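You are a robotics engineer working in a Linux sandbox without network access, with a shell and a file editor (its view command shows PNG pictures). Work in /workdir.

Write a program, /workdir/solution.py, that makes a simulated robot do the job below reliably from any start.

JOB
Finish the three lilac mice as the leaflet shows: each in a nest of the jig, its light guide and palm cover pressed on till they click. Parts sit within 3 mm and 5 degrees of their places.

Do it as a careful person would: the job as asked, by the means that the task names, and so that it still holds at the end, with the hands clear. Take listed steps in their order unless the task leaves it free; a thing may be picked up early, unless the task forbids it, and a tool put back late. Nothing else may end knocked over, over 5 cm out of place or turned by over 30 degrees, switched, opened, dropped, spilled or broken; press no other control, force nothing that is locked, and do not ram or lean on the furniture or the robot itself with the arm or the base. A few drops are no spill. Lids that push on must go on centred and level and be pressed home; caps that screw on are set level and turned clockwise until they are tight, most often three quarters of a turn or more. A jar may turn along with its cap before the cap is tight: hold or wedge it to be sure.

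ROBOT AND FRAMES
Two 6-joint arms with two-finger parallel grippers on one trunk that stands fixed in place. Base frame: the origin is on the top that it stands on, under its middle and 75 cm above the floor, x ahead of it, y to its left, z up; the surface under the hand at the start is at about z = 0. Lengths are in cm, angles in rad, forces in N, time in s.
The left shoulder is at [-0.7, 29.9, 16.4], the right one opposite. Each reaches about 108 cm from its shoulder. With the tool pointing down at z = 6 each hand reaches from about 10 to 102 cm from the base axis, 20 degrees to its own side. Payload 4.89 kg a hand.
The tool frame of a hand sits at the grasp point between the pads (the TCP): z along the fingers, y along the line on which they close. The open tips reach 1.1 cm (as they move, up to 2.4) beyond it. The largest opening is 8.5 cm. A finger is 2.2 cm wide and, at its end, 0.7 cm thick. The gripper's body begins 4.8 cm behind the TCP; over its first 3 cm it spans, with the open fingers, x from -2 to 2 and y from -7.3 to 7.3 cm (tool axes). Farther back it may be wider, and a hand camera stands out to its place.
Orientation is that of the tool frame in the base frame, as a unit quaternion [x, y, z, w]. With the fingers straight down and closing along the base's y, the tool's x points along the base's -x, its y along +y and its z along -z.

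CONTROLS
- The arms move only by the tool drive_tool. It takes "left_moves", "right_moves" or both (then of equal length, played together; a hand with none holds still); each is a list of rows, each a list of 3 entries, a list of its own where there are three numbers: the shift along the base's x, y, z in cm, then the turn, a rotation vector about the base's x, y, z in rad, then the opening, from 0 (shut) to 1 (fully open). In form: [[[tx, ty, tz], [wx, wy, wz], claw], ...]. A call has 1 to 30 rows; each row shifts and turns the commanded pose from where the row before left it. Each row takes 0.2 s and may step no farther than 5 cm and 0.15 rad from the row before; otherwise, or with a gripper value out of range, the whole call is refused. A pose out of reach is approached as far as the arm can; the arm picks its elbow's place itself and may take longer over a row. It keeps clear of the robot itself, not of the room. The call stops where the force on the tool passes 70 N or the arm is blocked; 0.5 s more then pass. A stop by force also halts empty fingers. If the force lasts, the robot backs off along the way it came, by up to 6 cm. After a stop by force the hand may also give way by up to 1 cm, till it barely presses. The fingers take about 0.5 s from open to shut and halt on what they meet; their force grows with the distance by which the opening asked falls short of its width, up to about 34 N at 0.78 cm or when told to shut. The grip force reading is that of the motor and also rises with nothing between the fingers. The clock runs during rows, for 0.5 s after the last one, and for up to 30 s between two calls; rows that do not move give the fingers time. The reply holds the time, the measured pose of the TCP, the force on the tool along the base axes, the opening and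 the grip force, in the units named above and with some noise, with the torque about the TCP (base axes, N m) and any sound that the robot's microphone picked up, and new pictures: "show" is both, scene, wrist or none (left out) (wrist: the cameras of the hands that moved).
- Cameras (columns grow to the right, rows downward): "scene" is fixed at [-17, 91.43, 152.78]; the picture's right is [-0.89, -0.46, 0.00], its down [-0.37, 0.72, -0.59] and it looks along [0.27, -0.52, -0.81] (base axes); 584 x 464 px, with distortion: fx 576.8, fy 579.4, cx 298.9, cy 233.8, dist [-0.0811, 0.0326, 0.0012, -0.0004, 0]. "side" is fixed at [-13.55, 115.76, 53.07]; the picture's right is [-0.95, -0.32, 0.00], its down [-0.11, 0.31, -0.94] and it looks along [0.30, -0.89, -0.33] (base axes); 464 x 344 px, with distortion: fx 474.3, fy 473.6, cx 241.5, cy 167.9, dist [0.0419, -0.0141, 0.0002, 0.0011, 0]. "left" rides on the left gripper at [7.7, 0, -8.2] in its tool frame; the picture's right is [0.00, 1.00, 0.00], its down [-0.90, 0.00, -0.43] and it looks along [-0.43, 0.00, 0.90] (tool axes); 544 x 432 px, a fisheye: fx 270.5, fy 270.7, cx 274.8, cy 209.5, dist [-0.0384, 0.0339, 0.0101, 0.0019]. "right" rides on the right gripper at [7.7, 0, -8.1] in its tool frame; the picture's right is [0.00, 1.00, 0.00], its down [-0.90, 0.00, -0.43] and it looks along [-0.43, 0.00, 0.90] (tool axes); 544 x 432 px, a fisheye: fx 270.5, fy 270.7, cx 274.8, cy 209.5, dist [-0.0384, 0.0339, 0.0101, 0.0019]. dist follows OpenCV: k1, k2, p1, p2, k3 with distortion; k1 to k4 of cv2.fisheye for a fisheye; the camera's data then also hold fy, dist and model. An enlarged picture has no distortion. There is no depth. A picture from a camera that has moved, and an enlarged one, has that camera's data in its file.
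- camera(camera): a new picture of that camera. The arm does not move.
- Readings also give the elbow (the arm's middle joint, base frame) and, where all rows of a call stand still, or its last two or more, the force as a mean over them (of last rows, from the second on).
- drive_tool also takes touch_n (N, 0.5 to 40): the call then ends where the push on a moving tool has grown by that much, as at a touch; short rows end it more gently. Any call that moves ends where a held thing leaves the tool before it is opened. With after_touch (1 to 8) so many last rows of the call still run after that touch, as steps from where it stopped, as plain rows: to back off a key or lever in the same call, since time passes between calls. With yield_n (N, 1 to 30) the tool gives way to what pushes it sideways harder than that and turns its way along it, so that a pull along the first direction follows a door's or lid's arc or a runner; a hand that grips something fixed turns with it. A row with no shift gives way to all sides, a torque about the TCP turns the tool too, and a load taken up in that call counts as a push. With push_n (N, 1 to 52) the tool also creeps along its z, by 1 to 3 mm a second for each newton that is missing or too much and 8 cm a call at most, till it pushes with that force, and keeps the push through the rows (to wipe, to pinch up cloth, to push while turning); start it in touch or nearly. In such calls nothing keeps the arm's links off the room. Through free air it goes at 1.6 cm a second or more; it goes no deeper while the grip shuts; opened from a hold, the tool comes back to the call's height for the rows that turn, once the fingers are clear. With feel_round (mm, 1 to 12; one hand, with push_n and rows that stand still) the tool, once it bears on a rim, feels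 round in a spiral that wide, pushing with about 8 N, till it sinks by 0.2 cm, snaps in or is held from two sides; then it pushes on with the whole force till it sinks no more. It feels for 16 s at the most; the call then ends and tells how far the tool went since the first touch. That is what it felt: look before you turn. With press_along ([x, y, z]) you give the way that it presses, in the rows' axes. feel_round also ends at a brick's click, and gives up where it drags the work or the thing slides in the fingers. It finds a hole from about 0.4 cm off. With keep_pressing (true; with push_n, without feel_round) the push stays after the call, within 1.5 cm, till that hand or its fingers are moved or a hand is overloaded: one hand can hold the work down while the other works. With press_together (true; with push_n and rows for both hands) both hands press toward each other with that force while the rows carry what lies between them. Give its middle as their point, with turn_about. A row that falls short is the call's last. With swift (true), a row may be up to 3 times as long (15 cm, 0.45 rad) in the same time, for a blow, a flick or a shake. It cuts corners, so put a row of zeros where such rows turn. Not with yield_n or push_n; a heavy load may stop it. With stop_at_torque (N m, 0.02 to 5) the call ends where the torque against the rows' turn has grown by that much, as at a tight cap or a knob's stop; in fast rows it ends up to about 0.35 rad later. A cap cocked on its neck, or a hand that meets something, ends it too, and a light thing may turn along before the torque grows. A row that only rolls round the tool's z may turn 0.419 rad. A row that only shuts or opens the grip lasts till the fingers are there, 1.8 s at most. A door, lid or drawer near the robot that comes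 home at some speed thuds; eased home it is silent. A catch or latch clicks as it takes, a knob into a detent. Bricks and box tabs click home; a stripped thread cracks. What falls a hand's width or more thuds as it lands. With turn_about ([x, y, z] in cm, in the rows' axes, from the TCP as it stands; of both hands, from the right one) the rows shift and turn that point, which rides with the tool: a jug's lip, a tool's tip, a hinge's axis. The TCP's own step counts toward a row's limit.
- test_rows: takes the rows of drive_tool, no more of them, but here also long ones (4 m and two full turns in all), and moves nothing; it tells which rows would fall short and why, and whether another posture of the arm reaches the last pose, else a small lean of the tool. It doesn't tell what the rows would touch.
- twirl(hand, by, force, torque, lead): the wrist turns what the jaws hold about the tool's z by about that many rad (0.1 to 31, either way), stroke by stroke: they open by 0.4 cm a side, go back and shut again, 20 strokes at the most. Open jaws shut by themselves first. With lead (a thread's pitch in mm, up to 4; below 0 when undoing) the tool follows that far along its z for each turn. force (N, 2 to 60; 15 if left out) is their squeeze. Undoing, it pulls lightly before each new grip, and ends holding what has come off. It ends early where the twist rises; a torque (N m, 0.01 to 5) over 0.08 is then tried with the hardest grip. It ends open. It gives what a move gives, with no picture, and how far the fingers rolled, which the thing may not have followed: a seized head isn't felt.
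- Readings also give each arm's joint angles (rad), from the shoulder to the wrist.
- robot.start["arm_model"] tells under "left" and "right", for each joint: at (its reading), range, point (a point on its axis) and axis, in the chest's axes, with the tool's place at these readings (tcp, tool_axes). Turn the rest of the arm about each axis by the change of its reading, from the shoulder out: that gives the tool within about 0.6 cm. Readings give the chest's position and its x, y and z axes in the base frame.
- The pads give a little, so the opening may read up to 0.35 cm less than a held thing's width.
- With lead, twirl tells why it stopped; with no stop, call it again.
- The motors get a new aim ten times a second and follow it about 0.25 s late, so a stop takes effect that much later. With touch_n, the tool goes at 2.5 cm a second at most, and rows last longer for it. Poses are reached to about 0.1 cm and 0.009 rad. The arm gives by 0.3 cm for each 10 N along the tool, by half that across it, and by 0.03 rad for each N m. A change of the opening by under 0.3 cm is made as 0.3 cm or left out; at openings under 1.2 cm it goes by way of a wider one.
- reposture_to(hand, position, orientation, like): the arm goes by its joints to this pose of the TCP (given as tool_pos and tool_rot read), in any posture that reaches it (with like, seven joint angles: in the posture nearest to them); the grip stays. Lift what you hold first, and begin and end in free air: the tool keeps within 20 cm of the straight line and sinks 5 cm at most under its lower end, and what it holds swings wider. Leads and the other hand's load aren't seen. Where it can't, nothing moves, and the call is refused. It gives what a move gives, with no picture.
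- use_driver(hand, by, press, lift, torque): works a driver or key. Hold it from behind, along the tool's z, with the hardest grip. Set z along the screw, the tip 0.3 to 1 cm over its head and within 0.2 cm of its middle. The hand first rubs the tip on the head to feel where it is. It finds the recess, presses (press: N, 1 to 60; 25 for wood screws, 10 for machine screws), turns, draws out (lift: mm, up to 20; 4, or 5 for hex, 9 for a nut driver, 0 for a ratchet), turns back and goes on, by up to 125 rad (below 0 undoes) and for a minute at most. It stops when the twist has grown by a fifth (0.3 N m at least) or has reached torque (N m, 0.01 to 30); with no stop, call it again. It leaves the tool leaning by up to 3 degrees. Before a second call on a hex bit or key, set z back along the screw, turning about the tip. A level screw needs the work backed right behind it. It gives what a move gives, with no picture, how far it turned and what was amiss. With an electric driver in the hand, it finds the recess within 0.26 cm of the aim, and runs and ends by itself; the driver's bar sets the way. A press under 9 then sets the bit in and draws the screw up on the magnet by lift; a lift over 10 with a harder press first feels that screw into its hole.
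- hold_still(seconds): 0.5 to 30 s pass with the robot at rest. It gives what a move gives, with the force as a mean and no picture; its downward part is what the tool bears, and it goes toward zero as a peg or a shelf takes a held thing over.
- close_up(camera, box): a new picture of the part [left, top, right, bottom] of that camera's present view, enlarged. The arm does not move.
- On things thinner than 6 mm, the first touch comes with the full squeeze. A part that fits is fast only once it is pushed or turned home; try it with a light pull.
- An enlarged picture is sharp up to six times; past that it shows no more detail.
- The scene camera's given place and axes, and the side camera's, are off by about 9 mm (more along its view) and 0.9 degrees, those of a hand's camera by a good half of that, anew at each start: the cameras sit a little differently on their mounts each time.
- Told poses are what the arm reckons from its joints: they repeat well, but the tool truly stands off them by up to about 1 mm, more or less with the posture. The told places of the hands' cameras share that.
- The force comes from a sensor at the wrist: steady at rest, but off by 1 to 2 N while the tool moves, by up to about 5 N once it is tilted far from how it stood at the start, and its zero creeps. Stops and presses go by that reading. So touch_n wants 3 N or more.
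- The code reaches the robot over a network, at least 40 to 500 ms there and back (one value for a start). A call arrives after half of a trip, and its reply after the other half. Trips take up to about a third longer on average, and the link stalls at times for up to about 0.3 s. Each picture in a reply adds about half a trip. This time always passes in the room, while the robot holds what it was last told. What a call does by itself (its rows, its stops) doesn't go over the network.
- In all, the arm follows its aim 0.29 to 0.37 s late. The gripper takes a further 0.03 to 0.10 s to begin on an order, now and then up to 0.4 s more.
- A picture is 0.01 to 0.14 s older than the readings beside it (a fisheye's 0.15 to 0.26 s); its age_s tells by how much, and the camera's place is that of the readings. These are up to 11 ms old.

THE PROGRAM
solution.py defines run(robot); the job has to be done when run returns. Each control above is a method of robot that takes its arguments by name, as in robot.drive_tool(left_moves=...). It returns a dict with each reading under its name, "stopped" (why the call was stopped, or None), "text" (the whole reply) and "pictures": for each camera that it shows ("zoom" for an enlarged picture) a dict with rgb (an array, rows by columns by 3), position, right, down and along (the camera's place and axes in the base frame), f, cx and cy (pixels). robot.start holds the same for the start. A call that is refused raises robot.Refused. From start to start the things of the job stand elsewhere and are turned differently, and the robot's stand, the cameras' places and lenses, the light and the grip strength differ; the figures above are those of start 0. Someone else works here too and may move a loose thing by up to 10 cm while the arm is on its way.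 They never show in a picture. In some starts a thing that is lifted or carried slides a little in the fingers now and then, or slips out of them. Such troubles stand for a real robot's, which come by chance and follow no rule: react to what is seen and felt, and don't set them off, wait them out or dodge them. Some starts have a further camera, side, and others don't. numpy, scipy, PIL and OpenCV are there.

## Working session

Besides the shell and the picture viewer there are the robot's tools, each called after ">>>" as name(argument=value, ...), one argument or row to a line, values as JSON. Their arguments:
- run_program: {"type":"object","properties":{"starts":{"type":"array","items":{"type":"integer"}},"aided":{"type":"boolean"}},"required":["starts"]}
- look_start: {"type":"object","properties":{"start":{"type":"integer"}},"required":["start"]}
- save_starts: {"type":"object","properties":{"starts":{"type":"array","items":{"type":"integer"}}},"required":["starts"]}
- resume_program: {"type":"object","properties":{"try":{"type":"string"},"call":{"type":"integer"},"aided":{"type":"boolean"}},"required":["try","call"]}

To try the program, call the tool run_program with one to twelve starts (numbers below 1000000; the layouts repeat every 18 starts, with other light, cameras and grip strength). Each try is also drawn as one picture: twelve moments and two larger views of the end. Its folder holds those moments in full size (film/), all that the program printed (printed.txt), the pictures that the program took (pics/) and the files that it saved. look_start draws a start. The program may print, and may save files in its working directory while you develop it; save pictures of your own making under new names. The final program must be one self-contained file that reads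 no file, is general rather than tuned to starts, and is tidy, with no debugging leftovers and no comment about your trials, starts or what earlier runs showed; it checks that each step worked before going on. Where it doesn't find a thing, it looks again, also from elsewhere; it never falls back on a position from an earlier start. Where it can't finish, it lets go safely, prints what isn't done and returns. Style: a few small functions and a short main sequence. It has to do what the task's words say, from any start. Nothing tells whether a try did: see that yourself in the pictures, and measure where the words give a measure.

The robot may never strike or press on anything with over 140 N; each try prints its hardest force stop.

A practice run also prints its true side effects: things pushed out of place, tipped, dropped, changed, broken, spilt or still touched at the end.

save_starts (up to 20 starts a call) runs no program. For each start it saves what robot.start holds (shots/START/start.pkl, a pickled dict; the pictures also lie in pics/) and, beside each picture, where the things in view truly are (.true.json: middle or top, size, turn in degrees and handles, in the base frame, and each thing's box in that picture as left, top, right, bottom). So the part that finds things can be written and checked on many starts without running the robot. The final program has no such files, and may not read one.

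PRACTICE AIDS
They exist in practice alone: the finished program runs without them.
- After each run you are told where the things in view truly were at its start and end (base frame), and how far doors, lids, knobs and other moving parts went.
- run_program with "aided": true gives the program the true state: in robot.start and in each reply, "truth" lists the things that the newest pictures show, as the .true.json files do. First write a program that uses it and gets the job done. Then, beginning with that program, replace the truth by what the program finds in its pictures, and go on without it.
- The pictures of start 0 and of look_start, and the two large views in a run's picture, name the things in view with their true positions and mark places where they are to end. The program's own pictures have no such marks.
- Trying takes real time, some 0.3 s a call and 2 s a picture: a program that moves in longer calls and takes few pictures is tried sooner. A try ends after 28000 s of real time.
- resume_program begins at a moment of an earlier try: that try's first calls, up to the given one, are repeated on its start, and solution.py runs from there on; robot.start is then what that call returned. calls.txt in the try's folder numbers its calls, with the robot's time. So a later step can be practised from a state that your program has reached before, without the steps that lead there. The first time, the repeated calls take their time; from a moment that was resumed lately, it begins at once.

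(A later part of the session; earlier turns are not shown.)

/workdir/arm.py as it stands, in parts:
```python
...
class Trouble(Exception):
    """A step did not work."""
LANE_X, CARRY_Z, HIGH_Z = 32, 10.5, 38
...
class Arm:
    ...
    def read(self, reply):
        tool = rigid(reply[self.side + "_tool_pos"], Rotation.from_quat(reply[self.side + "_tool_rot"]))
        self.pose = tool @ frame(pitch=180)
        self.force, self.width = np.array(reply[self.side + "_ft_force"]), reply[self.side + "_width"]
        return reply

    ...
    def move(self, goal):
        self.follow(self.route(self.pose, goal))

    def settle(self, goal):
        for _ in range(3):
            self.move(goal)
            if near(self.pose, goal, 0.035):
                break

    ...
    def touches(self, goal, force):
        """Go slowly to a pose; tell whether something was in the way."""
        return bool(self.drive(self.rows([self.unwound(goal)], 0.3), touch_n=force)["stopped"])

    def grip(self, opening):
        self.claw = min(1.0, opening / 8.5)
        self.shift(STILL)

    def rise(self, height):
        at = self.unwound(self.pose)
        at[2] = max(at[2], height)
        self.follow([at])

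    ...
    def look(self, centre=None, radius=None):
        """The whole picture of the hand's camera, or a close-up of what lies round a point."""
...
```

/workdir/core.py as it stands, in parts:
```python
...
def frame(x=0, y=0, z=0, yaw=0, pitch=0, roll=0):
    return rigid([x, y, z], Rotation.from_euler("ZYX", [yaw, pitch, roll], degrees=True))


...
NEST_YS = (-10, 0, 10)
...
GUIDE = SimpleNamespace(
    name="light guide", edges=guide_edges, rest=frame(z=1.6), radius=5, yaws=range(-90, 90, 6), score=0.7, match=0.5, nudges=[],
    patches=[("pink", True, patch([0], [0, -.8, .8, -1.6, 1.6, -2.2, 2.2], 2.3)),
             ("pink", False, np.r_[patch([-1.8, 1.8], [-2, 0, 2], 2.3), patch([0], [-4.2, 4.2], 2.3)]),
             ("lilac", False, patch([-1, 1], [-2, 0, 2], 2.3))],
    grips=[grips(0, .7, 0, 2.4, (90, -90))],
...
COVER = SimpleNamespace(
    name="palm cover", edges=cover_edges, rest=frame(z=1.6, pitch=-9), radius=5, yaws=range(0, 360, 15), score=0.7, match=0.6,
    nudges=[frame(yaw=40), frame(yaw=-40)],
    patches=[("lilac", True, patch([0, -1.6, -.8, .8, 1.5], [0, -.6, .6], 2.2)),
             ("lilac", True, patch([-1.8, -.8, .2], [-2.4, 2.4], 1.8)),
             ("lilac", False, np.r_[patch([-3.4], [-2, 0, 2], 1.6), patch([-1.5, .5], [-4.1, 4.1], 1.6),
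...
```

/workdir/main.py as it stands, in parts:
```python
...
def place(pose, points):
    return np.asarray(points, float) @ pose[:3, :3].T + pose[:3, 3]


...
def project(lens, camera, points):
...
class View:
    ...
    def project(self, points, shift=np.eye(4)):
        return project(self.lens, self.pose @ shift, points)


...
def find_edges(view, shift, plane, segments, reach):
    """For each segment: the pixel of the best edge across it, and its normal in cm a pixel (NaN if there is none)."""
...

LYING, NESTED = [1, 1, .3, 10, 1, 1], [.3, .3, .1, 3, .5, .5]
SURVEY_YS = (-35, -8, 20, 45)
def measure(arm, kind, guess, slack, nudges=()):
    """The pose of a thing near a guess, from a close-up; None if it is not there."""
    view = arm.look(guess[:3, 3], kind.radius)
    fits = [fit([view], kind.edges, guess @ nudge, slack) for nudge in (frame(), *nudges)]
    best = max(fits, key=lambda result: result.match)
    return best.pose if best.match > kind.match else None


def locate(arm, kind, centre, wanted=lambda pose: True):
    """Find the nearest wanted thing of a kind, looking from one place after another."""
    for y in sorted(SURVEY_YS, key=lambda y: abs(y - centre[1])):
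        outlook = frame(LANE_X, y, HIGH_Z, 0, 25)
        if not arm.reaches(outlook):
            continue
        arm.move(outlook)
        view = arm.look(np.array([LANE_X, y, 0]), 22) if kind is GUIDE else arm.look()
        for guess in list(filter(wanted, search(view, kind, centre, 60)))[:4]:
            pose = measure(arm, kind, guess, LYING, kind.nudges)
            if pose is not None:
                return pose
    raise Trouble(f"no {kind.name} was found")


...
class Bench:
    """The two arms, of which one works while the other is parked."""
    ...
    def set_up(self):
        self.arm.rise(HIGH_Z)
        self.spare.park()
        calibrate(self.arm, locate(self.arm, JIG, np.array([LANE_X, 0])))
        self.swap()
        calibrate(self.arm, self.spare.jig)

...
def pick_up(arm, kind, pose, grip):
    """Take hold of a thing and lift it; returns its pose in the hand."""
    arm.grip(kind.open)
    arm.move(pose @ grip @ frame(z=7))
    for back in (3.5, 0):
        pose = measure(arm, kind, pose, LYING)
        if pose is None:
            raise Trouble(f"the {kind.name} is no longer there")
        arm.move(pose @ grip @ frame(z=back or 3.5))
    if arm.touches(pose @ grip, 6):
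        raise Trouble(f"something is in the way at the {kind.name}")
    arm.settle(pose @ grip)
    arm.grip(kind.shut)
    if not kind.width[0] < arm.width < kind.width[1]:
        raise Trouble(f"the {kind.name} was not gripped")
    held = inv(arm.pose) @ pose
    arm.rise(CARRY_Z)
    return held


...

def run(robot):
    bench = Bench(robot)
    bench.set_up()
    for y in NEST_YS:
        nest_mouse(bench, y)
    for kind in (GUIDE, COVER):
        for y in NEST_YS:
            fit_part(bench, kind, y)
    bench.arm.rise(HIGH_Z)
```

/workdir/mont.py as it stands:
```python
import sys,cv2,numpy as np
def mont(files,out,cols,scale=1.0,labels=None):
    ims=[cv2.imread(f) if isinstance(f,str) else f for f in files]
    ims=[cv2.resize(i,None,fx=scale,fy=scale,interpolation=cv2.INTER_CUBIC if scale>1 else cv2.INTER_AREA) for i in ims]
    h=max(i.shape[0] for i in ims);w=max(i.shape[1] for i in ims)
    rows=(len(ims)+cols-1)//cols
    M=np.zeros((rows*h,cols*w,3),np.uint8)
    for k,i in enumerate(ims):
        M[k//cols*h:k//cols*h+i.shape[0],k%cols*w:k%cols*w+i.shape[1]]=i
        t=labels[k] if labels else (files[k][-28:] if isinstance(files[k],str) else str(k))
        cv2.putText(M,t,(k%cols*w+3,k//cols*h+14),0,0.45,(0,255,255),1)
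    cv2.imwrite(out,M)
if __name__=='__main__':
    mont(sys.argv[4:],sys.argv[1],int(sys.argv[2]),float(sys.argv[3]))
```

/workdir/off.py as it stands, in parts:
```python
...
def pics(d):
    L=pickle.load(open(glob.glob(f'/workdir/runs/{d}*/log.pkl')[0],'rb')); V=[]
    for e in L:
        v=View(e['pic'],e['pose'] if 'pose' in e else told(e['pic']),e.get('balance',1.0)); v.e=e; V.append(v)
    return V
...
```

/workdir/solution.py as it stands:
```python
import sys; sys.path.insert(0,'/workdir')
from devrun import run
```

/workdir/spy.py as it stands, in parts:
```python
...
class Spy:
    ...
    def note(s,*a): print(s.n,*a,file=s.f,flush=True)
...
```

```bash
cd /workdir && grep -E " M |snap|stopped" runs/019_start0/spy.txt | cut -c1-190 | sed 's/  */ /g'
```

```text
8 M locate r jig #1 m=1.00 at [37.35 -9.85 1.16 -0.11] d [-0. 0.1 0.16 -0.11 0.11 -0.03]
54 M locate l mouse #15 m=0.98 at [42.17 19.2 0.09 70.47] d [ 0.09 -0.04 0.09 2.47 -0.08 -0.02] err [-0.03 -0. 0.09] -0.5 tilt 0
58 M pick_up l mouse #16 m=1.00 at [42.26 19.21 0.01 70.51] d [ 0.04 -0.09 -0.09 0.04 0.13 -0.01] err [0.06 0.01 0.01] -0.5 tilt 0
60 M pick_up l mouse #17 m=1.00 at [42.26 19.22 0.01 70.5 ] d [ 0.01 0. 0. -0.01 0.09 -0.02] err [0.06 0.02 0.01] -0.5 tilt 0
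70 M check_hold l mouse #18 m=1.00 at [ 37.61 -20.06 3.03 -0.17] d [-0.02 -0.06 -0.01 -0. 0.1 0.15] err [ 0.02 -0.06 -0.07] -0.2 tilt 0
74 l 9 {'touch_n': 5} t 164.4 p [39.56, -20.05, 3.77] F [-0.2, -0.2, 0.6] w 6.61 g 33.8 stopped in row 8 (left hand): the force on the tool changed by as much as was asked; the commanded 
77 M nested_mouse l mouse #19 m=1.00 at [ 37.72 -20.03 1.05 -0.32] d [ 0.06 -0.01 -0.01 -0.31 0.01 -0.01] err [ 0.03 -0.03 0.05] -0.3 tilt 0
81 M locate l mouse #21 m=1.00 at [26.74 17.96 0.1 68.37] d [-0.05 -0.03 0.1 1.17 0.04 0.02] err [-0.06 -0.04 0.1 ] 0.4 tilt 0
85 M pick_up l mouse #22 m=1.00 at [26.78 17.97 0.03 68.34] d [ 0.02 -0.03 -0.07 -0.03 0.06 -0.06] err [-0.02 -0.03 0.03] 0.3 tilt 0
87 M pick_up l mouse #23 m=1.00 at [26.81 17.98 0.02 68.33] d [ 0.02 -0.02 -0.01 -0.01 0.09 -0.02] err [ 0.01 -0.02 0.02] 0.3 tilt 0
96 M check_hold l mouse #24 m=0.99 at [37.68 -9.96 3.01 -0.43] d [ 0.02 0. -0.01 -0.2 0.05 0.09] err [-0.01 0.03 0.01] -0.4 tilt 0
100 l 9 {'touch_n': 5} t 216.4 p [39.47, -10.08, 3.76] F [0.5, -0.1, 1.0] w 6.61 g 33.5 stopped in row 7 (left hand): the force on the tool changed by as much as was asked; the commanded 
103 M nested_mouse l mouse #25 m=1.00 at [ 37.67 -10.06 1.05 -0.03] d [ 0. -0.04 -0.01 -0.01 0. -0.01] err [-0.03 -0.06 0.05] -0.0 tilt 0
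107 M locate l mouse #27 m=1.00 at [ 23.63 35.25 0.11 -94.53] d [-0.42 0.07 0.11 2.41 0.11 -0.1 ] err [ 0.04 -0.06 0.11] -0.5 tilt 0
118 M pick_up r mouse #28 m=1.00 at [ 23.71 35.32 0.08 -94.49] d [-0.08 0.07 -0.03 0.04 0.01 0.18] err [0.11 0.01 0.08] -0.5 tilt 0
120 M pick_up r mouse #29 m=1.00 at [ 23.7 35.32 0.07 -94.46] d [-0. -0.01 -0.01 0.03 0.03 0.15] err [0.09 0.02 0.07] -0.5 tilt 0
130 M check_hold r mouse #30 m=1.00 at [37.78 -0.07 3.12 -0.22] d [ 0.02 -0.01 0. -0.13 0.13 -0.02] err [ 0.08 -0.05 0.02] -0.2 tilt 1
134 r 9 {'touch_n': 5} t 294.3 p [39.56, -0.02, 3.78] F [-0.7, -0.2, 1.5] w 6.54 g 33.4 stopped in row 8 (right hand): the force on the tool changed by as much as was asked; the commanded
137 M nested_mouse r mouse #31 m=1.00 at [37.81 -0.02 1.08 -0.13] d [ 0.07 -0.01 0. -0.07 -0.03 0.01] err [ 0.11 -0.02 0.08] -0.1 tilt 0
141 M locate r guide #33 m=0.94 at [ 37.01 -33.84 1.62 -0.07] d [-0.05 -0.08 0.02 -0.07 0.23 -0.03] err [ 0.01 -0.04 0.02] -0.1 tilt 0
145 M pick_up r guide #34 m=0.99 at [ 37.06 -33.82 1.53 -0. ] d [ 0.05 0.02 -0.09 0.07 0.06 -0.04] err [ 0.06 -0.02 -0.07] -0.0 tilt 0
147 M pick_up r guide #35 m=0.99 at [ 37.06 -33.74 1.45 0.01] d [ 0. 0.08 -0.07 0.02 0.03 -0.04] err [ 0.06 0.06 -0.15] 0.0 tilt 0
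157 M nested_mouse r mouse #36 m=0.88 at [ 37.78 -20.09 1.03 -0.23] d [ 0.06 -0.08 -0.01 -0.18 -0.02 -0.09] err [ 0.08 -0.09 0.03] -0.2 tilt 0
158 M check_hold r guide #37 m=0.57 at [ 38.72 -20.08 6.36 0.05] d [-0.01 -0.06 0.01 0.04 -0.17 1.58] err [ 0.02 0.02 -0.14] 0.1 tilt 0
167 r 6 {'touch_n': 5} t 355.4 p [38.64, -20.02, 7.34] F [0.4, 0.1, 1.1] w 0.35 g 29.4 stopped in row 4 (right hand): the force on the tool changed by as much as was asked; the commanded 
170 M nested_mouse r mouse #38 m=0.99 at [ 37.62 -20.11 1.04 0.15] d [-0.16 -0.02 0. 0.38 -0.04 -0.06] err [ 0.03 -0.11 0.04] 0.1 tilt 0
171 M fit_part r guide #39 m=0.98 at [ 38.67 -20.06 3.8 0.34] d [-0.02 0.04 -0. 0.19 -0.01 0. ] err [ 0.07 -0.06 -0.1 ] 0.3 tilt 0
183 r 4 t 382.3 p [39.01, -20.05, 7.31] F [-4.3, -0.6, 24.7] w 0.0 g 27.6 heard: snap
185 M fit_part r guide #40 m=0.65 at [ 38.68 -20.11 3.8 0.29] d [-0.02 -0. -0.01 0.14 0.03 0. ] err [ 0.08 -0.11 -0. ] 0.3 tilt 0
189 M locate r guide #42 m=1.00 at [ 28.84 -33.81 1.6 -0.07] d [-0.11 -0.05 -0. -0.07 -0.15 -0.01] err [ 0.04 -0.01 -0. ] -0.1 tilt 0
193 M pick_up r guide #43 m=0.97 at [ 28.87 -33.82 1.54 0.01] d [ 0.04 -0.01 -0.06 0.07 0.28 -0.01] err [ 0.07 -0.02 -0.06] 0.0 tilt 0
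195 M pick_up r guide #44 m=1.00 at [ 28.86 -33.69 1.4 -0.02] d [-0.01 0.13 -0.14 -0.03 -0. -0.09] err [ 0.06 0.11 -0.2 ] -0.0 tilt 0
203 M nested_mouse r mouse #45 m=0.84 at [ 37.74 -10.09 1.03 0.04] d [ 0.01 -0.09 -0.03 0.09 -0.06 -0.1 ] err [ 0.04 -0.09 0.03] 0.0 tilt 0
204 M check_hold r guide #46 m=0.56 at [38.79 -9.96 6.34 0.25] d [-0. 0.04 0. 0.27 -0.12 0.2 ] err [ 0.09 0.14 -0.16] 0.2 tilt 0
212 r 6 {'touch_n': 5} t 436.3 p [38.66, -10.13, 7.31] F [1.3, 0.2, 0.9] w 0.35 g 29.8 stopped in row 4 (right hand): the force on the tool changed by as much as was asked; the commanded 
215 M nested_mouse r mouse #47 m=0.98 at [ 37.67 -10.12 1.04 0.19] d [-0.06 -0.03 0.01 0.15 -0. -0.04] err [ 0.07 -0.02 0.04] 0.2 tilt 0
216 M fit_part r guide #48 m=0.97 at [ 38.76 -10.09 3.81 -0.1 ] d [ 0.02 0.03 -0. -0.29 0.03 0. ] err [ 0.06 0.01 -0.09] -0.1 tilt 0
225 r 4 t 458.0 p [39.03, -10.06, 7.33] F [-3.8, -2.0, 19.8] w 0.0 g 27.1 heard: snap
227 M fit_part r guide #49 m=0.65 at [ 38.76 -10.05 3.81 0.03] d [ 0.01 0.07 -0. -0.16 0.04 0. ] err [ 0.06 -0.05 0.01] 0.0 tilt 0
```

View /workdir/runs/019_start0/film.png

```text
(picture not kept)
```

```bash
cd /workdir && cat > show.py <<'EOF'
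"""python3 show.py RUNGLOB cols scale idx..."""
import sys,glob,pickle,numpy as np,cv2
import main as M
from mont import mont
KIND={k.name:k for k in (M.JIG,M.MOUSE,M.GUIDE,M.COVER)}
def load(d):
    return pickle.load(open(glob.glob(f'/workdir/runs/{d}*/log.pkl')[0],'rb'))
def view(e):
    v=M.View(e['pic'],e['pose'],e.get('balance',1.0)); v.e=e; return v
def draw(e,pose=None,kind=None,marks=True):
    v=view(e); im=np.ascontiguousarray(np.uint8(e['pic']['rgb'])[...,::-1])
    pose=e.get('fit') if pose is None else pose
    if pose is not None and marks:
        for plane,s in (kind or KIND[e['kind']]).edges(v,pose):
            px,n=M.find_edges(v,np.eye(4),plane,M.place(pose,s),.1); q=v.project(M.place(pose,s.mean(1))); er=abs(((q-px)*n).sum(1))
            for p,ee in zip(q,er): cv2.circle(im,tuple(np.int32(np.clip(p,-999,999)*16)),24,(0,255,0) if ee<.04 else (0,0,255),-1,cv2.LINE_AA,4)
    return im
if __name__=='__main__':
    L=load(sys.argv[1]); I=[int(i) for i in sys.argv[4:]]
    mont([draw(L[i]) for i in I],'v/a.png',int(sys.argv[2]),float(sys.argv[3]),[f"{i} {L[i].get('tag','')} {L[i].get('match',0):.2f}" for i in I])
EOF
python3 show.py 019 4 0.62 50 51 18 30 34 35 36 37 39 40 44 46
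```

```text
(no output)
```

View /workdir/v/a.png

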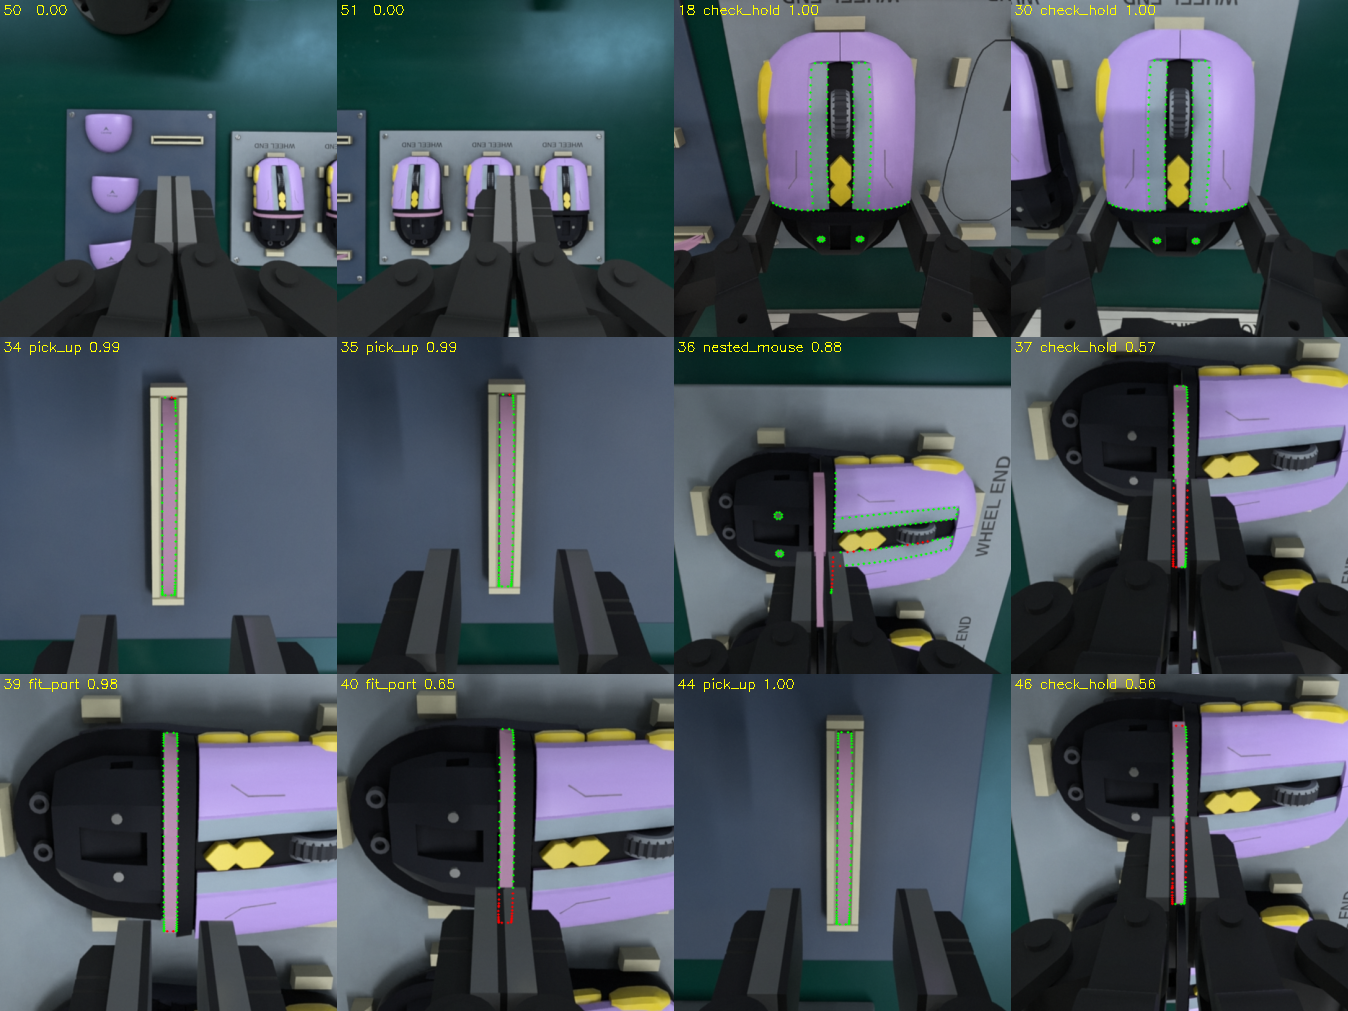

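```bash
cd /workdir && for d in runs/017* runs/018* runs/019*; do echo $d $(stat -c %y $d/solution.py | cut -c12-19) $(stat -c %y $d/printed.txt | cut -c12-19) $(stat -c %y $d/film.png | cut -c12-19) $(tail -1 $d/calls.txt | cut -c1-40); done; sed -n '150,185p' runs/019_start0/spy.txt | cut -c1-130 | grep -v " M "; ps aux --sort=-%cpu | head -5 | cut -c1-150
```

```text
runs/017_start18 10:32:10 10:32:38 00:00:00 7 22.4 s camera
runs/017_start19 10:32:24 10:32:51 00:00:00 7 26.3 s camera
runs/017_start20 10:32:09 10:32:40 00:00:00 7 24.6 s camera
runs/017_start21 10:32:11 10:32:36 00:00:00 7 24.5 s camera
runs/017_start22 10:32:25 10:32:51 00:00:00 7 23.7 s camera
runs/017_start23 10:32:39 10:33:03 00:00:00 7 23.9 s camera
runs/017_start24 10:32:22 10:32:48 00:00:00 8 25.7 s camera
runs/017_start25 10:32:25 10:32:50 00:00:00 7 24.4 s camera
runs/017_start26 10:32:09 10:32:36 00:00:00 7 20.7 s camera
runs/018_start33 10:34:14 10:36:49 00:00:00 93 189.7 s close_up
runs/019_start0 10:47:08 10:57:29 00:00:00 237 477.8 s test_rows
167    r 6 {'touch_n': 5} t 355.4 p [38.64, -20.02, 7.34] F [0.4, 0.1, 1.1] w 0.35 g 29.4 stopped in row 4 (right hand): the force
168    r 4  t 357.4 p [38.65, -20.02, 7.34] F [0.1, 0.1, 0.0] w 1.01 g 0.0 
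169    r 5  t 359.4 p [38.59, -19.88, 12.35] F [0.1, 0.5, -0.4] w 1.01 g 0.1 
172    r 4  t 362.5 p [38.59, -19.88, 12.35] F [-0.1, 0.5, -0.2] w 0.0 g 27.8 
173    r 4  t 364.3 p [38.94, -20.04, 10.47] F [-0.3, 0.0, 0.3] w 0.0 g 26.9 
174    r 4  t 366.1 p [38.9, -20.17, 8.08] F [-0.1, 0.5, 0.1] w 0.0 g 27.5 
175    r 4  t 367.9 p [39.0, -20.13, 8.07] F [-0.1, 0.3, 0.4] w 0.0 g 27.1 
176    r 4  t 369.7 p [38.95, -20.05, 8.06] F [-0.4, 0.0, 0.5] w 0.0 g 27.6 
177    r 4  t 371.5 p [38.95, -20.03, 7.87] F [-0.3, 0.3, 0.4] w 0.0 g 27.1 
178    r 4  t 373.4 p [38.95, -20.06, 7.66] F [0.1, 0.3, 0.5] w 0.0 g 27.4 
179    r 4  t 375.1 p [38.95, -20.06, 7.5] F [0.5, 0.6, 2.9] w 0.0 g 26.8 
180    r 4  t 376.9 p [38.99, -20.03, 7.46] F [-0.3, 0.7, 8.1] w 0.0 g 27.2 
181    r 4  t 378.7 p [39.01, -20.03, 7.44] F [-1.5, 0.7, 13.9] w 0.0 g 27.2 
182    r 4  t 380.5 p [39.06, -20.03, 7.36] F [-2.0, 1.4, 19.7] w 0.0 g 27.3 
183    r 4  t 382.3 p [39.01, -20.05, 7.31] F [-4.3, -0.6, 24.7] w 0.0 g 27.6 heard: snap
184    r 4  t 384.1 p [38.92, -20.09, 10.37] F [-0.2, 0.3, -0.1] w 0.0 g 27.5 
186   test every row is in reach
187    r 24  t 390.9 p [31.92, -34.92, 38.07] F [0.5, 0.4, -0.9] w 0.0 g 27.2 
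190   test every row is in reach
191    r 4  t 394.5 p [31.92, -34.92, 38.06] F [0.3, 0.2, -0.7] w 2.2 g 0.1 
192    r 23  t 400.2 p [28.94, -33.78, 11.63] F [0.0, 0.4, 0.4] w 2.2 g 0.0 
194    r 4  t 402.6 p [28.77, -33.83, 8.17] F [0.3, 0.4, 0.4] w 2.2 g 0.0 
196    r 4  t 405.0 p [28.93, -33.65, 7.97] F [0.1, 0.2, 0.2] w 2.2 g 0.1 
197    r 15 {'touch_n': 6} t 409.0 p [28.84, -33.7, 4.5] F [0.3, 0.3, 0.5] w 2.2 g 0.0 
198    r 4  t 410.8 p [28.85, -33.7, 4.5] F [0.2, 0.2, 0.7] w 2.2 g 0.1 
199    r 4  t 412.8 p [28.85, -33.7, 4.51] F [0.4, 0.6, 0.9] w 0.35 g 29.6 
200    r 5  t 414.9 p [28.85, -33.65, 10.54] F [-0.1, 0.4, 0.0] w 0.35 g 29.9 
201    r 15  t 418.9 p [38.77, -10.12, 11.85] F [-0.2, 0.3, -0.2] w 0.35 g 30.3 
202    r 4  t 420.7 p [38.79, -10.02, 9.45] F [0.1, 0.6, 0.7] w 0.35 g 29.7 
USER       PID %CPU %MEM    VSZ   RSS TTY      STAT START   TIME COMMAND
agent     3193 20.0  0.1   7112  4196 ?        R    10:58   0:00 ps aux --sort=-%cpu
agent     3055  2.9  0.0   5660  2968 ?        S    10:58   0:00 bash /dev/fd/3
root         1  0.4  0.3  67232 12980 ?        S<Ll 09:28   0:25 /process_api --firecracker-init --addr 0.0.0.0:2024 --max-ws-buffer-size 32768 --bloc
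```

```bash
cd /workdir && python3 - <<'EOF'
s=open('steps.py').read()
s=s.replace("LYING, NESTED = [1, 1, .3, 10, 1, 1], [.3, .3, .1, 3, .5, .5]","LYING, MOVED, NESTED = [1, 1, .3, 10, 1, 1], [1, 1, .03, 10, .5, .5], [.3, .3, .1, 3, .5, .5]")
s=s.replace('''    for y in sorted(SURVEY_YS, key=lambda y: abs(y - centre[1])):
        outlook = frame(LANE_X, y, HIGH_Z, 0, 25)''','''    arm.grip(8.5)
    for y in sorted(SURVEY_YS, key=lambda y: abs(y - centre[1])):
        outlook = frame(LANE_X, y, HIGH_Z, 0, 12)''')
s=s.replace('''    for back in (3.5, 0):
        pose = measure(arm, kind, pose, LYING)
        if pose is None:
            raise Trouble(f"the {kind.name} is no longer there")
        arm.move(pose @ grip @ frame(z=back or 3.5))
    if arm.touches(pose @ grip, 6):
        raise Trouble(f"something is in the way at the {kind.name}")
    arm.settle(pose @ grip)
''','''    pose = measure(arm, kind, pose, MOVED)
    if pose is None:
        raise Trouble(f"the {kind.name} is no longer there")
    arm.move(pose @ grip @ frame(z=4))
    if arm.touches(pose @ grip, 6):
        raise Trouble(f"something is in the way at the {kind.name}")
    if measure(arm, kind, pose, MOVED) is None:
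        raise Trouble(f"the {kind.name} is no longer there")
    arm.settle(pose @ grip)
''')
s=s[:s.index('def run(robot)')]+'''def persist(step, bench, *arguments):
    for _ in range(3):
        try:
            return step(bench, *arguments)
        except Trouble as trouble:
            print(step.__name__, arguments[-1], trouble)
            bench.arm.robot.note("TROUBLE", trouble)
            bench.arm.look()
            if "slipped" in str(trouble) or "click" in str(trouble) or "sit" in str(trouble):
                raise
            bench.arm.grip(max(bench.arm.width, 3))
            bench.arm.rise(CARRY_Z)
    raise Trouble("gave up")


def run(robot):
    bench = Bench(robot)
    bench.set_up()
    for y in NEST_YS:
        persist(nest_mouse, bench, y)
    for kind in (GUIDE, COVER):
        for y in NEST_YS:
            persist(fit_part, bench, kind, y)
    bench.arm.rise(HIGH_Z)
'''
open('steps.py','w').write(s)
s=open('core.py').read()
s=s.replace("score=0.7, match=0.5, nudges=[]","score=0.7, match=0.4, nudges=[]").replace("score=0.7, match=0.6,","score=0.7, match=0.3,")
open('core.py','w').write(s)
EOF
cat core.py arm.py steps.py > main.py && python3 -c "import main"
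```

```text
(no output)
```

>>> run_program(
  starts=[0,1,8,15],
  aided=true,
)

```text
start 0: the program ran to its end; ended at 798 s after 409 calls; force stops 1, the hardest at 70 N; side effects: none; picture: runs/020_start0/film.png
truly, at the start (base frame, cm): bare lilac mouse middle [26.8, 18.0, 1.9], turned -22.0 degrees; bare lilac mouse middle [42.2, 19.2, 1.9], turned -19.0 degrees; bare lilac mouse middle [23.6, 35.3, 1.9], turned 176.0 degrees; pink light guide middle [28.8, -33.8, 1.6], turned -90.0 degrees; lilac palm cover middle [28.0, -43.6, 1.6], turned -89.0 degrees; pink light guide middle [37.0, -33.8, 1.6], turned -90.0 degrees; lilac palm cover middle [36.7, -42.6, 1.6], turned -92.0 degrees; pink light guide middle [45.2, -33.8, 1.6], turned -90.0 degrees; lilac palm cover middle [45.7, -42.6, 1.6], turned -82.0 degrees; left mouse button middle [43.1, 16.1, 2.7], turned to -0.0 degrees (shut 0.0, open 1.0); yellow speed button middle [41.9, 18.3, 3.4], slid to -0.0 (shut 0.0, open 0.1); scroll wheel middle [41.1, 16.0, 2.4], turned to -0.0 degrees (shut 0.0, open 360.0); yellow thumb button middle [44.7, 17.0, 2.2], slid to -0.0 (shut 0.0, open 0.1); leaflet middle [65.3, -10.2, 13.3], turned -90.0 degrees; right mouse button middle [39.6, 17.3, 2.7], turned to -0.0 degrees (shut 0.0, open 1.0); yellow thumb button middle [29.2, 15.7, 2.2], slid to -0.0 (shut 0.0, open 0.1)
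truly, at the end (base frame, cm): bare lilac mouse middle [37.6, -10.0, 2.9], turned -90.0 degrees; bare lilac mouse middle [37.6, -20.0, 2.9], turned -90.0 degrees; bare lilac mouse middle [37.6, 0.1, 2.9], turned -90.0 degrees; pink light guide middle [38.6, -10.0, 3.8], turned -90.0 degrees; lilac palm cover middle [41.4, 0.0, 3.4], turned -91.0 degrees; pink light guide middle [38.7, -20.0, 3.8], turned -89.0 degrees; lilac palm cover middle [41.5, -20.0, 3.4], turned -90.0 degrees; pink light guide middle [38.7, 0.1, 3.8], turned -90.0 degrees; lilac palm cover middle [41.4, -10.0, 3.4], turned -90.0 degrees; yellow speed button middle [36.6, 0.1, 4.4], slid to -0.0 (shut 0.0, open 0.1); right mouse button middle [34.9, 1.9, 3.7], turned to -0.0 degrees (shut 0.0, open 1.0); left mouse button middle [34.9, -1.8, 3.7], turned to -0.0 degrees (shut 0.0, open 1.0); yellow thumb button middle [36.3, -3.0, 3.2], slid to -0.0 (shut 0.0, open 0.1); scroll wheel middle [34.1, 0.1, 3.4], turned to -0.0 degrees (shut 0.0, open 360.0); yellow speed button middle [36.6, -10.0, 4.4], slid to -0.0 (shut 0.0, open 0.1); right mouse button middle [34.9, -8.2, 3.7], turned to -0.0 degrees (shut 0.0, open 1.0)
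truly, parts that move: left mouse button turns from 0 (shut) to 1 (open) degrees: -0 at the start, -0 to -0 on the way, -0 at the end; yellow speed button slides from 0 (shut) to 1 (open) mm: -0 at the start, -0 to -0 on the way, -0 at the end; scroll wheel turns from 0 (shut) to 360 (open) degrees: -0 at the start, -0 to -0 on the way, -0 at the end; yellow thumb button slides from 0 (shut) to 1 (open) mm: -0 at the start, -0 to -0 on the way, -0 at the end; right mouse button turns from 0 (shut) to 1 (open) degrees: -0 at the start, -0 to -0 on the way, -0 at the end; right mouse button turns from 0 (shut) to 1 (open) degrees: -0 at the start, -0 to -0 on the way, -0 at the end; right mouse button turns from 0 (shut) to 1 (open) degrees: -0 at the start, -0 to -0 on the way, -0 at the end; scroll wheel turns from 0 (shut) to 360 (open) degrees: -0 at the start, -0 to -0 on the way, -0 at the end
calls 409 pics 86 t 797.8 real 1212

start 1: the program ran to its end; ended at 783 s after 427 calls; force stops 0; side effects: none; picture: runs/020_start1/film.png
truly, at the start (base frame, cm): bare lilac mouse middle [31.9, 17.0, 1.9], turned -62.0 degrees; bare lilac mouse middle [18.2, 31.6, 1.9], turned 66.0 degrees; bare lilac mouse middle [37.8, 37.4, 1.9], turned 176.0 degrees; pink light guide middle [23.8, -28.8, 1.6], turned -90.0 degrees; lilac palm cover middle [24.5, -37.3, 1.6], turned -87.0 degrees; pink light guide middle [32.0, -28.8, 1.6], turned -90.0 degrees; lilac palm cover middle [31.9, -37.4, 1.6], turned -93.0 degrees; pink light guide middle [40.2, -28.8, 1.6], turned -90.0 degrees; lilac palm cover middle [39.4, -38.0, 1.6], turned -83.0 degrees; leaflet middle [58.0, -10.0, 13.3], turned -82.0 degrees; yellow thumb button middle [32.3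, 13.7, 2.2], slid to -0.0 (shut 0.0, open 0.1); yellow speed button middle [31.1, 16.5, 3.4], slid to -0.0 (shut 0.0, open 0.1); left mouse button middle [30.4, 14.1, 2.7], turned to -0.0 degrees (shut 0.0, open 1.0); scroll wheel middle [28.9, 15.3, 2.4], turned to -0.0 degrees (shut 0.0, open 360.0); right mouse button middle [28.7, 17.3, 2.7], turned to -0.0 degrees (shut 0.0, open 1.0); yellow speed button middle [37.9, 38.4, 3.4], slid to -0.0 (shut 0.0, open 0.1)
truly, at the end (base frame, cm): bare lilac mouse middle [32.6, -15.0, 2.9], turned -90.0 degrees; bare lilac mouse middle [32.6, 5.0, 2.9], turned -90.0 degrees; bare lilac mouse middle [32.6, -5.1, 2.9], turned -90.0 degrees; pink light guide middle [33.7, 5.0, 3.8], turned -90.0 degrees; lilac palm cover middle [36.5, 5.0, 3.4], turned -89.0 degrees; pink light guide middle [33.6, -15.0, 3.8], turned -91.0 degrees; lilac palm cover middle [36.4, -15.0, 3.4], turned -90.0 degrees; pink light guide middle [33.6, -5.1, 3.8], turned -89.0 degrees; lilac palm cover middle [36.4, -5.1, 3.4], turned -89.0 degrees; yellow speed button middle [31.7, 5.0, 4.4], slid to -0.0 (shut 0.0, open 0.1); right mouse button middle [30.0, 6.8, 3.7], turned to -0.0 degrees (shut 0.0, open 1.0); left mouse button middle [30.0, 3.1, 3.7], turned to -0.0 degrees (shut 0.0, open 1.0); yellow thumb button middle [31.4, 1.9, 3.2], slid to -0.0 (shut 0.0, open 0.1); scroll wheel middle [29.2, 4.9, 3.4], turned to -0.0 degrees (shut 0.0, open 360.0); yellow speed button middle [31.6, -5.1, 4.4], slid to -0.0 (shut 0.0, open 0.1); right mouse button middle [29.9, -3.3, 3.7], turned to -0.0 degrees (shut 0.0, open 1.0)
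truly, parts that move: yellow thumb button slides from 0 (shut) to 1 (open) mm: -0 at the start, -0 to -0 on the way, -0 at the end; yellow speed button slides from 0 (shut) to 1 (open) mm: -0 at the start, -0 to -0 on the way, -0 at the end; left mouse button turns from 0 (shut) to 1 (open) degrees: -0 at the start, -0 to -0 on the way, -0 at the end; scroll wheel turns from 0 (shut) to 360 (open) degrees: -0 at the start, -0 to -0 on the way, -0 at the end; right mouse button turns from 0 (shut) to 1 (open) degrees: -0 at the start, -0 to -0 on the way, -0 at the end; left mouse button turns from 0 (shut) to 1 (open) degrees: -0 at the start, -0 to -0 on the way, -0 at the end; left mouse button turns from 0 (shut) to 1 (open) degrees: -0 at the start, -0 to -0 on the way, -0 at the end; right mouse button turns from 0 (shut) to 1 (open) degrees: -0 at the start, -0 to -0 on the way, -0 at the end
calls 427 pics 86 t 782.4 real 1224

start 8: the program ran to its end; ended at 762 s after 421 calls; force stops 1, the hardest at 70 N; side effects: none; picture: runs/020_start8/film.png
truly, at the start (base frame, cm): bare lilac mouse middle [9.9, 24.9, 1.9], turned -47.0 degrees; bare lilac mouse middle [32.8, 61.5, 1.9], turned -82.0 degrees; bare lilac mouse middle [14.9, 72.9, 1.9], turned -47.0 degrees; pink light guide middle [23.8, 1.2, 1.6], turned -90.0 degrees; lilac palm cover middle [24.1, -8.0, 1.6], turned -93.0 degrees; pink light guide middle [32.0, 1.2, 1.6], turned -90.0 degrees; lilac palm cover middle [31.3, -7.7, 1.6], turned -90.0 degrees; pink light guide middle [40.2, 1.2, 1.6], turned -90.0 degrees; lilac palm cover middle [41.2, -7.2, 1.6], turned -88.0 degrees; leaflet middle [58.0, 24.2, 13.3], turned -88.0 degrees; yellow speed button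 middle [31.8, 61.3, 3.4], slid to -0.0 (shut 0.0, open 0.1); right mouse button middle [29.9, 62.9, 2.7], turned to -0.0 degrees (shut 0.0, open 1.0); yellow thumb button middle [32.0, 58.3, 2.2], slid to -0.0 (shut 0.0, open 0.1); left mouse button middle [30.4, 59.3, 2.7], turned to -0.0 degrees (shut 0.0, open 1.0); scroll wheel middle [29.4, 61.0, 2.4], turned to -0.0 degrees (shut 0.0, open 360.0); yellow thumb button middle [16.1, 69.8, 2.2], slid to -0.0 (shut 0.0, open 0.1)
truly, at the end (base frame, cm): bare lilac mouse middle [32.6, 35.0, 2.9], turned -90.0 degrees; bare lilac mouse middle [32.6, 15.1, 2.9], turned -90.0 degrees; bare lilac mouse middle [32.6, 25.0, 2.9], turned -90.0 degrees; pink light guide middle [33.6, 25.0, 3.8], turned -90.0 degrees; lilac palm cover middle [36.4, 25.0, 3.4], turned -90.0 degrees; pink light guide middle [33.6, 15.1, 3.8], turned -90.0 degrees; lilac palm cover middle [36.4, 15.1, 3.4], turned -91.0 degrees; pink light guide middle [33.6, 35.0, 3.8], turned -90.0 degrees; lilac palm cover middle [36.2, -3.8, 1.6], turned 178.0 degrees; yellow scroll wheel middle [31.0, -44.5, 1.8], turned -90.0 degrees; blue click switch middle [24.5, -43.5, 1.6], turned -90.0 degrees; brass weight middle [38.0, -45.0, 0.8], turned -90.0 degrees; green circuit board middle [31.5, -54.2, 2.1], turned -90.0 degrees
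truly, parts that move: yellow speed button slides from 0 (shut) to 1 (open) mm: -0 at the start, -0 to -0 on the way, -0 at the end; right mouse button turns from 0 (shut) to 1 (open) degrees: -0 at the start, -0 to -0 on the way, -0 at the end; yellow thumb button slides from 0 (shut) to 1 (open) mm: -0 at the start, -0 to -0 on the way, -0 at the end; left mouse button turns from 0 (shut) to 1 (open) degrees: -0 at the start, -0 to -0 on the way, -0 at the end; scroll wheel turns from 0 (shut) to 360 (open) degrees: -0 at the start, -0 to -0 on the way, -0 at the end; left mouse button turns from 0 (shut) to 1 (open) degrees: -0 at the start, -0 to -0 on the way, -0 at the end; left mouse button turns from 0 (shut) to 1 (open) degrees: -0 at the start, -0 to -0 on the way, -0 at the end; right mouse button turns from 0 (shut) to 1 (open) degrees: -0 at the start, -0 to -0 on the way, -0 at the end
fit_part 10 the right arm was stopped: stopped in row 5 (right hand): the held thing left the tool; the commanded pose is now the measured one
fit_part 10 no palm cover was found
fit_part 10 no palm cover was found
Traceback (most recent call last):
  File "/workdir/devrun.py", line 27, in run
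    try: (f or main.run)(R)
         ~~~~~~~~~~~~~~~^^^
  File "/workdir/main.py", line 622, in run
    persist(fit_part, bench, kind, y)
    ~~~~~~~^^^^^^^^^^^^^^^^^^^^^^^^^^
  File "/workdir/main.py", line 612, in persist
    raise Trouble("gave up")
main.Trouble: gave up

calls 421 pics 97 t 761.6 real 1205

start 15: the program ran to its end; ended at 747 s after 431 calls; force stops 0; side effects: none; picture: runs/020_start15/film.png
truly, at the start (base frame, cm): bare lilac mouse middle [34.0, 19.1, 1.9], turned -112.0 degrees; bare lilac mouse middle [13.7, 26.8, 1.9], turned 94.0 degrees; bare lilac mouse middle [40.3, 39.0, 1.9], turned -158.0 degrees; lilac palm cover middle [19.2, -39.2, 1.6], turned -94.0 degrees; pink light guide middle [27.0, -28.8, 1.6], turned -90.0 degrees; lilac palm cover middle [27.4, -38.8, 1.6], turned -96.0 degrees; pink light guide middle [35.2, -28.8, 1.6], turned -90.0 degrees; lilac palm cover middle [35.1, -39.3, 1.6], turned -84.0 degrees; leaflet middle [54.0, -2.2, 13.3], turned -92.0 degrees; yellow speed button middle [33.1, 19.5, 3.4], slid to -0.0 (shut 0.0, open 0.1); yellow thumb button middle [31.6, 16.8, 2.2], slid to -0.0 (shut 0.0, open 0.1); right mouse button middle [32.2, 21.8, 2.7], turned to -0.0 degrees (shut 0.0, open 1.0); left mouse button middle [30.8, 18.5, 2.7], turned to -0.0 degrees (shut 0.0, open 1.0); scroll wheel middle [30.8, 20.5, 2.4], turned to -0.0 degrees (shut 0.0, open 360.0)
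truly, at the end (base frame, cm): bare lilac mouse middle [27.6, -15.0, 2.9], turned -90.0 degrees; bare lilac mouse middle [27.6, -5.0, 2.9], turned -90.0 degrees; bare lilac mouse middle [27.6, 5.1, 2.9], turned -90.0 degrees; pink light guide middle [28.7, -5.0, 3.8], turned -90.0 degrees; lilac palm cover middle [19.2, -39.2, 1.6], turned -94.0 degrees; pink light guide middle [28.6, -15.0, 3.8], turned -91.0 degrees; lilac palm cover middle [31.4, -15.0, 3.4], turned -90.0 degrees; pink light guide middle [28.6, 5.1, 3.8], turned -90.0 degrees; lilac palm cover middle [31.4, -5.0, 3.4], turned -90.0 degrees
truly, parts that move: yellow speed button slides from 0 (shut) to 1 (open) mm: -0 at the start, -0 to -0 on the way, -0 at the end; yellow thumb button slides from 0 (shut) to 1 (open) mm: -0 at the start, -0 to -0 on the way, -0 at the end; right mouse button turns from 0 (shut) to 1 (open) degrees: -0 at the start, -0 to -0 on the way, -0 at the end; left mouse button turns from 0 (shut) to 1 (open) degrees: -0 at the start, -0 to -0 on the way, -0 at the end; scroll wheel turns from 0 (shut) to 360 (open) degrees: -0 at the start, -0 to -0 on the way, -0 at the end; right mouse button turns from 0 (shut) to 1 (open) degrees: -0 at the start, -0 to -0 on the way, -0 at the end; scroll wheel turns from 0 (shut) to 360 (open) degrees: -0 at the start, -0 to -0 on the way, -0 at the end; right mouse button turns from 0 (shut) to 1 (open) degrees: -0 at the start, -0 to -0 on the way, -0 at the end
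fit_part 10 the palm cover is out of reach
fit_part 10 the palm cover is out of reach
fit_part 10 the palm cover is out of reach
Traceback (most recent call last):
  File "/workdir/devrun.py", line 27, in run
    try: (f or main.run)(R)
         ~~~~~~~~~~~~~~~^^^
  File "/workdir/main.py", line 622, in run
    persist(fit_part, bench, kind, y)
    ~~~~~~~^^^^^^^^^^^^^^^^^^^^^^^^^^
  File "/workdir/main.py", line 612, in persist
    raise Trouble("gave up")
main.Trouble: gave up

calls 431 pics 86 t 747.3 real 1150
```

```bash
cd /workdir && cat > lg.sh <<'EOF'
#!/bin/bash
# lg.sh RUN from to
awk -v a=$2 -v b=$3 '$1>=a && $1<=b' runs/$1*/spy.txt | grep -v "test every" | sed 's/  */ /g; s/\[ /[/g; s/ \]/]/g; s/stopped in row/STOP/; s/the force on the tool changed by as much.*/touch/; s/(right hand)://; s/(left hand)://' | cut -c1-${4:-150}
EOF
chmod +x lg.sh; grep -n "stopped" runs/020_start{0,8}/spy.txt | grep -v touch_n | cut -c1-260; grep -h snap runs/020_*/spy.txt | awk '{for(i=1;i<=NF;i++) if($i=="F") printf "%s%s%s ",$(i+1),$(i+2),$(i+3)}'; echo; grep -hE " M .* cover" runs/020_start1/spy.txt | sed 's/  */ /g; s/\[ /[/g; s/ \]/]/g' | cut -c1-160
```

```text
runs/020_start0/spy.txt:384:406    r 4  t 792.2 p [41.19, 0.03, 7.36] F [0.7, -0.4, 2.3] w 0.0 g 23.9 heard: snap stops so far: 1, the hardest at 70 N stopped in row 3 (right hand): the force on the tool passed its limit at 70 N (the readings are from after th
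runs/020_start8/spy.txt:167:185    r 4  t 365.4 p [33.84, 15.19, 7.38] F [-0.1, -0.4, 1.1] w 0.0 g 28.9 heard: snap stops so far: 1, the hardest at 70 N stopped in row 3 (right hand): the force on the tool passed its limit at 70 N (the readings are from after 
runs/020_start8/spy.txt:320:342    r 4  t 637.0 p [23.07, -7.91, 2.53] F [0.2, 0.4, -0.1] w 6.25 g 6.7 stops so far: 1, the hardest at 70 N stopped in row 4 (right hand): the held thing left the tool; the commanded pose is now the measured one
runs/020_start8/spy.txt:360:383    r 4  t 708.4 p [39.97, -7.21, 2.55] F [0.2, 0.9, 0.1] w 6.4 g 0.0 stops so far: 1, the hardest at 70 N stopped in row 4 (right hand): the held thing left the tool; the commanded pose is now the measured one
runs/020_start8/spy.txt:361:384    r 6  t 709.9 p [39.92, -7.27, 10.51] F [0.0, 0.7, -0.4] w 6.31 g 0.0 stops so far: 1, the hardest at 70 N stopped in row 5 (right hand): the held thing left the tool; the commanded pose is now the measured one
runs/020_start8/spy.txt:362:384 TROUBLE the right arm was stopped: stopped in row 5 (right hand): the held thing left the tool; the commanded pose is now the measured one
[-4.9,-0.8,25.0] [-3.8,-2.3,21.3] [-3.3,-3.0,22.8] [-5.0,1.2,20.5] [-3.9,-2.0,19.2] [0.7,-0.4,2.3] [-2.9,-0.9,22.9] [-4.6,-1.7,22.3] [-4.2,2.3,24.3] [-3.9,3.5,24.6] [-1.5,0.8,18.5] [-1.7,2.4,21.6] [-4.3,-0.8,25.3] [-3.9,3.9,23.4] [-3.3,2.1,24.9] [-1.6,2.4,18.3] [-2.5,2.2,18.7] [-0.1,-0.4,1.1] [-2.1,-2.7,19.0] [-2.6,-4.3,23.7] [-2.8,-3.9,18.5] [0.1,-4.8,21.0] 
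304 M locate l cover #60 m=1.00 at [31.97 -37.27 1.63 -2.99] d [0.19 -0.45 -0. -6.66 0.17 -0.73] err [0.07 0.13 0.03] 0.0 tilt 9
308 M pick_up l cover #61 m=1.00 at [32.03 -37.35 1.64 -3.] d [0.07 -0.08 0. -0.01 -0.02 -0.04] err [0.13 0.05 0.04] 0.0 tilt 9
311 M pick_up l cover #62 m=1.00 at [32.02 -37.36 1.63 -3.02] d [-0.02 -0.01 -0. -0.02 0.03 -0.06] err [0.12 0.04 0.03] -0.0 tilt 9
319 M check_hold l cover #64 m=0.85 at [36.62 -15. 5.85 0.03] d [0.03 -0. -0. 0.03 -0.19 -0.21] err [0.12 -0. 0.05] 0.0 tilt 1
327 M fit_part l cover #66 m=1.00 at [36.5 -15.05 3.56 -0.47] d [0.04 -0.01 0.16 -0.31 -0.35 0.] err [0.1 0.05 -0.04] -0.5 tilt 0
341 M fit_part l cover #67 m=0.89 at [36.54 -14.99 3.47 -0.16] d [0.08 0.05 0.08 -0. -0.17 0.03] err [0.14 0.01 0.07] -0.2 tilt 0
347 M locate l cover #69 m=1.00 at [39.41 -37.92 1.63 6.78] d [0.45 -0.27 -0.04 0.52 0.02 0.19] err [0.01 0.08 0.03] -0.2 tilt 9
351 M pick_up l cover #70 m=1.00 at [39.53 -37.98 1.65 6.68] d [0.11 -0.07 0. -0.1 0.07 -0.] err [0.13 0.02 0.05] -0.3 tilt 9
354 M pick_up l cover #71 m=1.00 at [39.47 -37.98 1.64 6.68] d [-0.06 0.01 -0. -0. 0.12 -0.03] err [0.07 0.02 0.04] -0.3 tilt 9
363 M check_hold l cover #73 m=0.87 at [36.49 -4.98 5.93 0.04] d [-0.01 0.04 0.01 -0.01 -0.13 -0.02] err [0.09 0.02 0.03] 0.0 tilt 1
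371 M fit_part l cover #75 m=0.99 at [36.49 -5.05 3.57 0.13] d [0.05 0.01 0.17 0.31 -0.4 0.] err [0.09 0.05 -0.03] 0.1 tilt 0
384 M fit_part l cover #76 m=0.89 at [36.53 -5.06 3.46 0.65] d [0.1 0. 0.06 0.83 -0.19 0.01] err [0.13 0.04 0.06] -0.3 tilt 0
390 M locate l cover #78 m=1.00 at [24.57 -37.29 1.56 3.39] d [0.36 -0.39 -0.1 -1.59 0.11 -0.03] err [0.07 0.01 -0.04] 0.4 tilt 9
395 M pick_up l cover #79 m=1.00 at [24.69 -37.31 1.58 3.34] d [0.12 -0.03 0.01 -0.05 -0. -0.04] err [0.19 -0.01 -0.02] 0.3 tilt 9
398 M pick_up l cover #80 m=1.00 at [24.68 -37.31 1.59 3.29] d [-0. -0. 0.01 -0.05 -0.05 -0.05] err [0.18 -0.01 -0.01] 0.3 tilt 9
407 M check_hold l cover #82 m=0.81 at [36.57 4.96 6.01 0.33] d [0.01 -0.07 0.07 0.13 -0.09 -0.17] err [0.07 0.06 0.01] 0.3 tilt 1
413 M fit_part l cover #84 m=1.00 at [36.55 5.03 3.5 -0.77] d [0.07 -0.01 0.11 -0.16 -0.05 -0.] err [0.15 0.03 -0.1] 0.2 tilt 0
426 M fit_part l cover #85 m=0.89 at [36.56 5.02 3.44 0.6] d [0.09 -0.02 0.06 1.2 -0.18 0.01] err [0.06 0.02 0.04] -0.4 tilt 0
```

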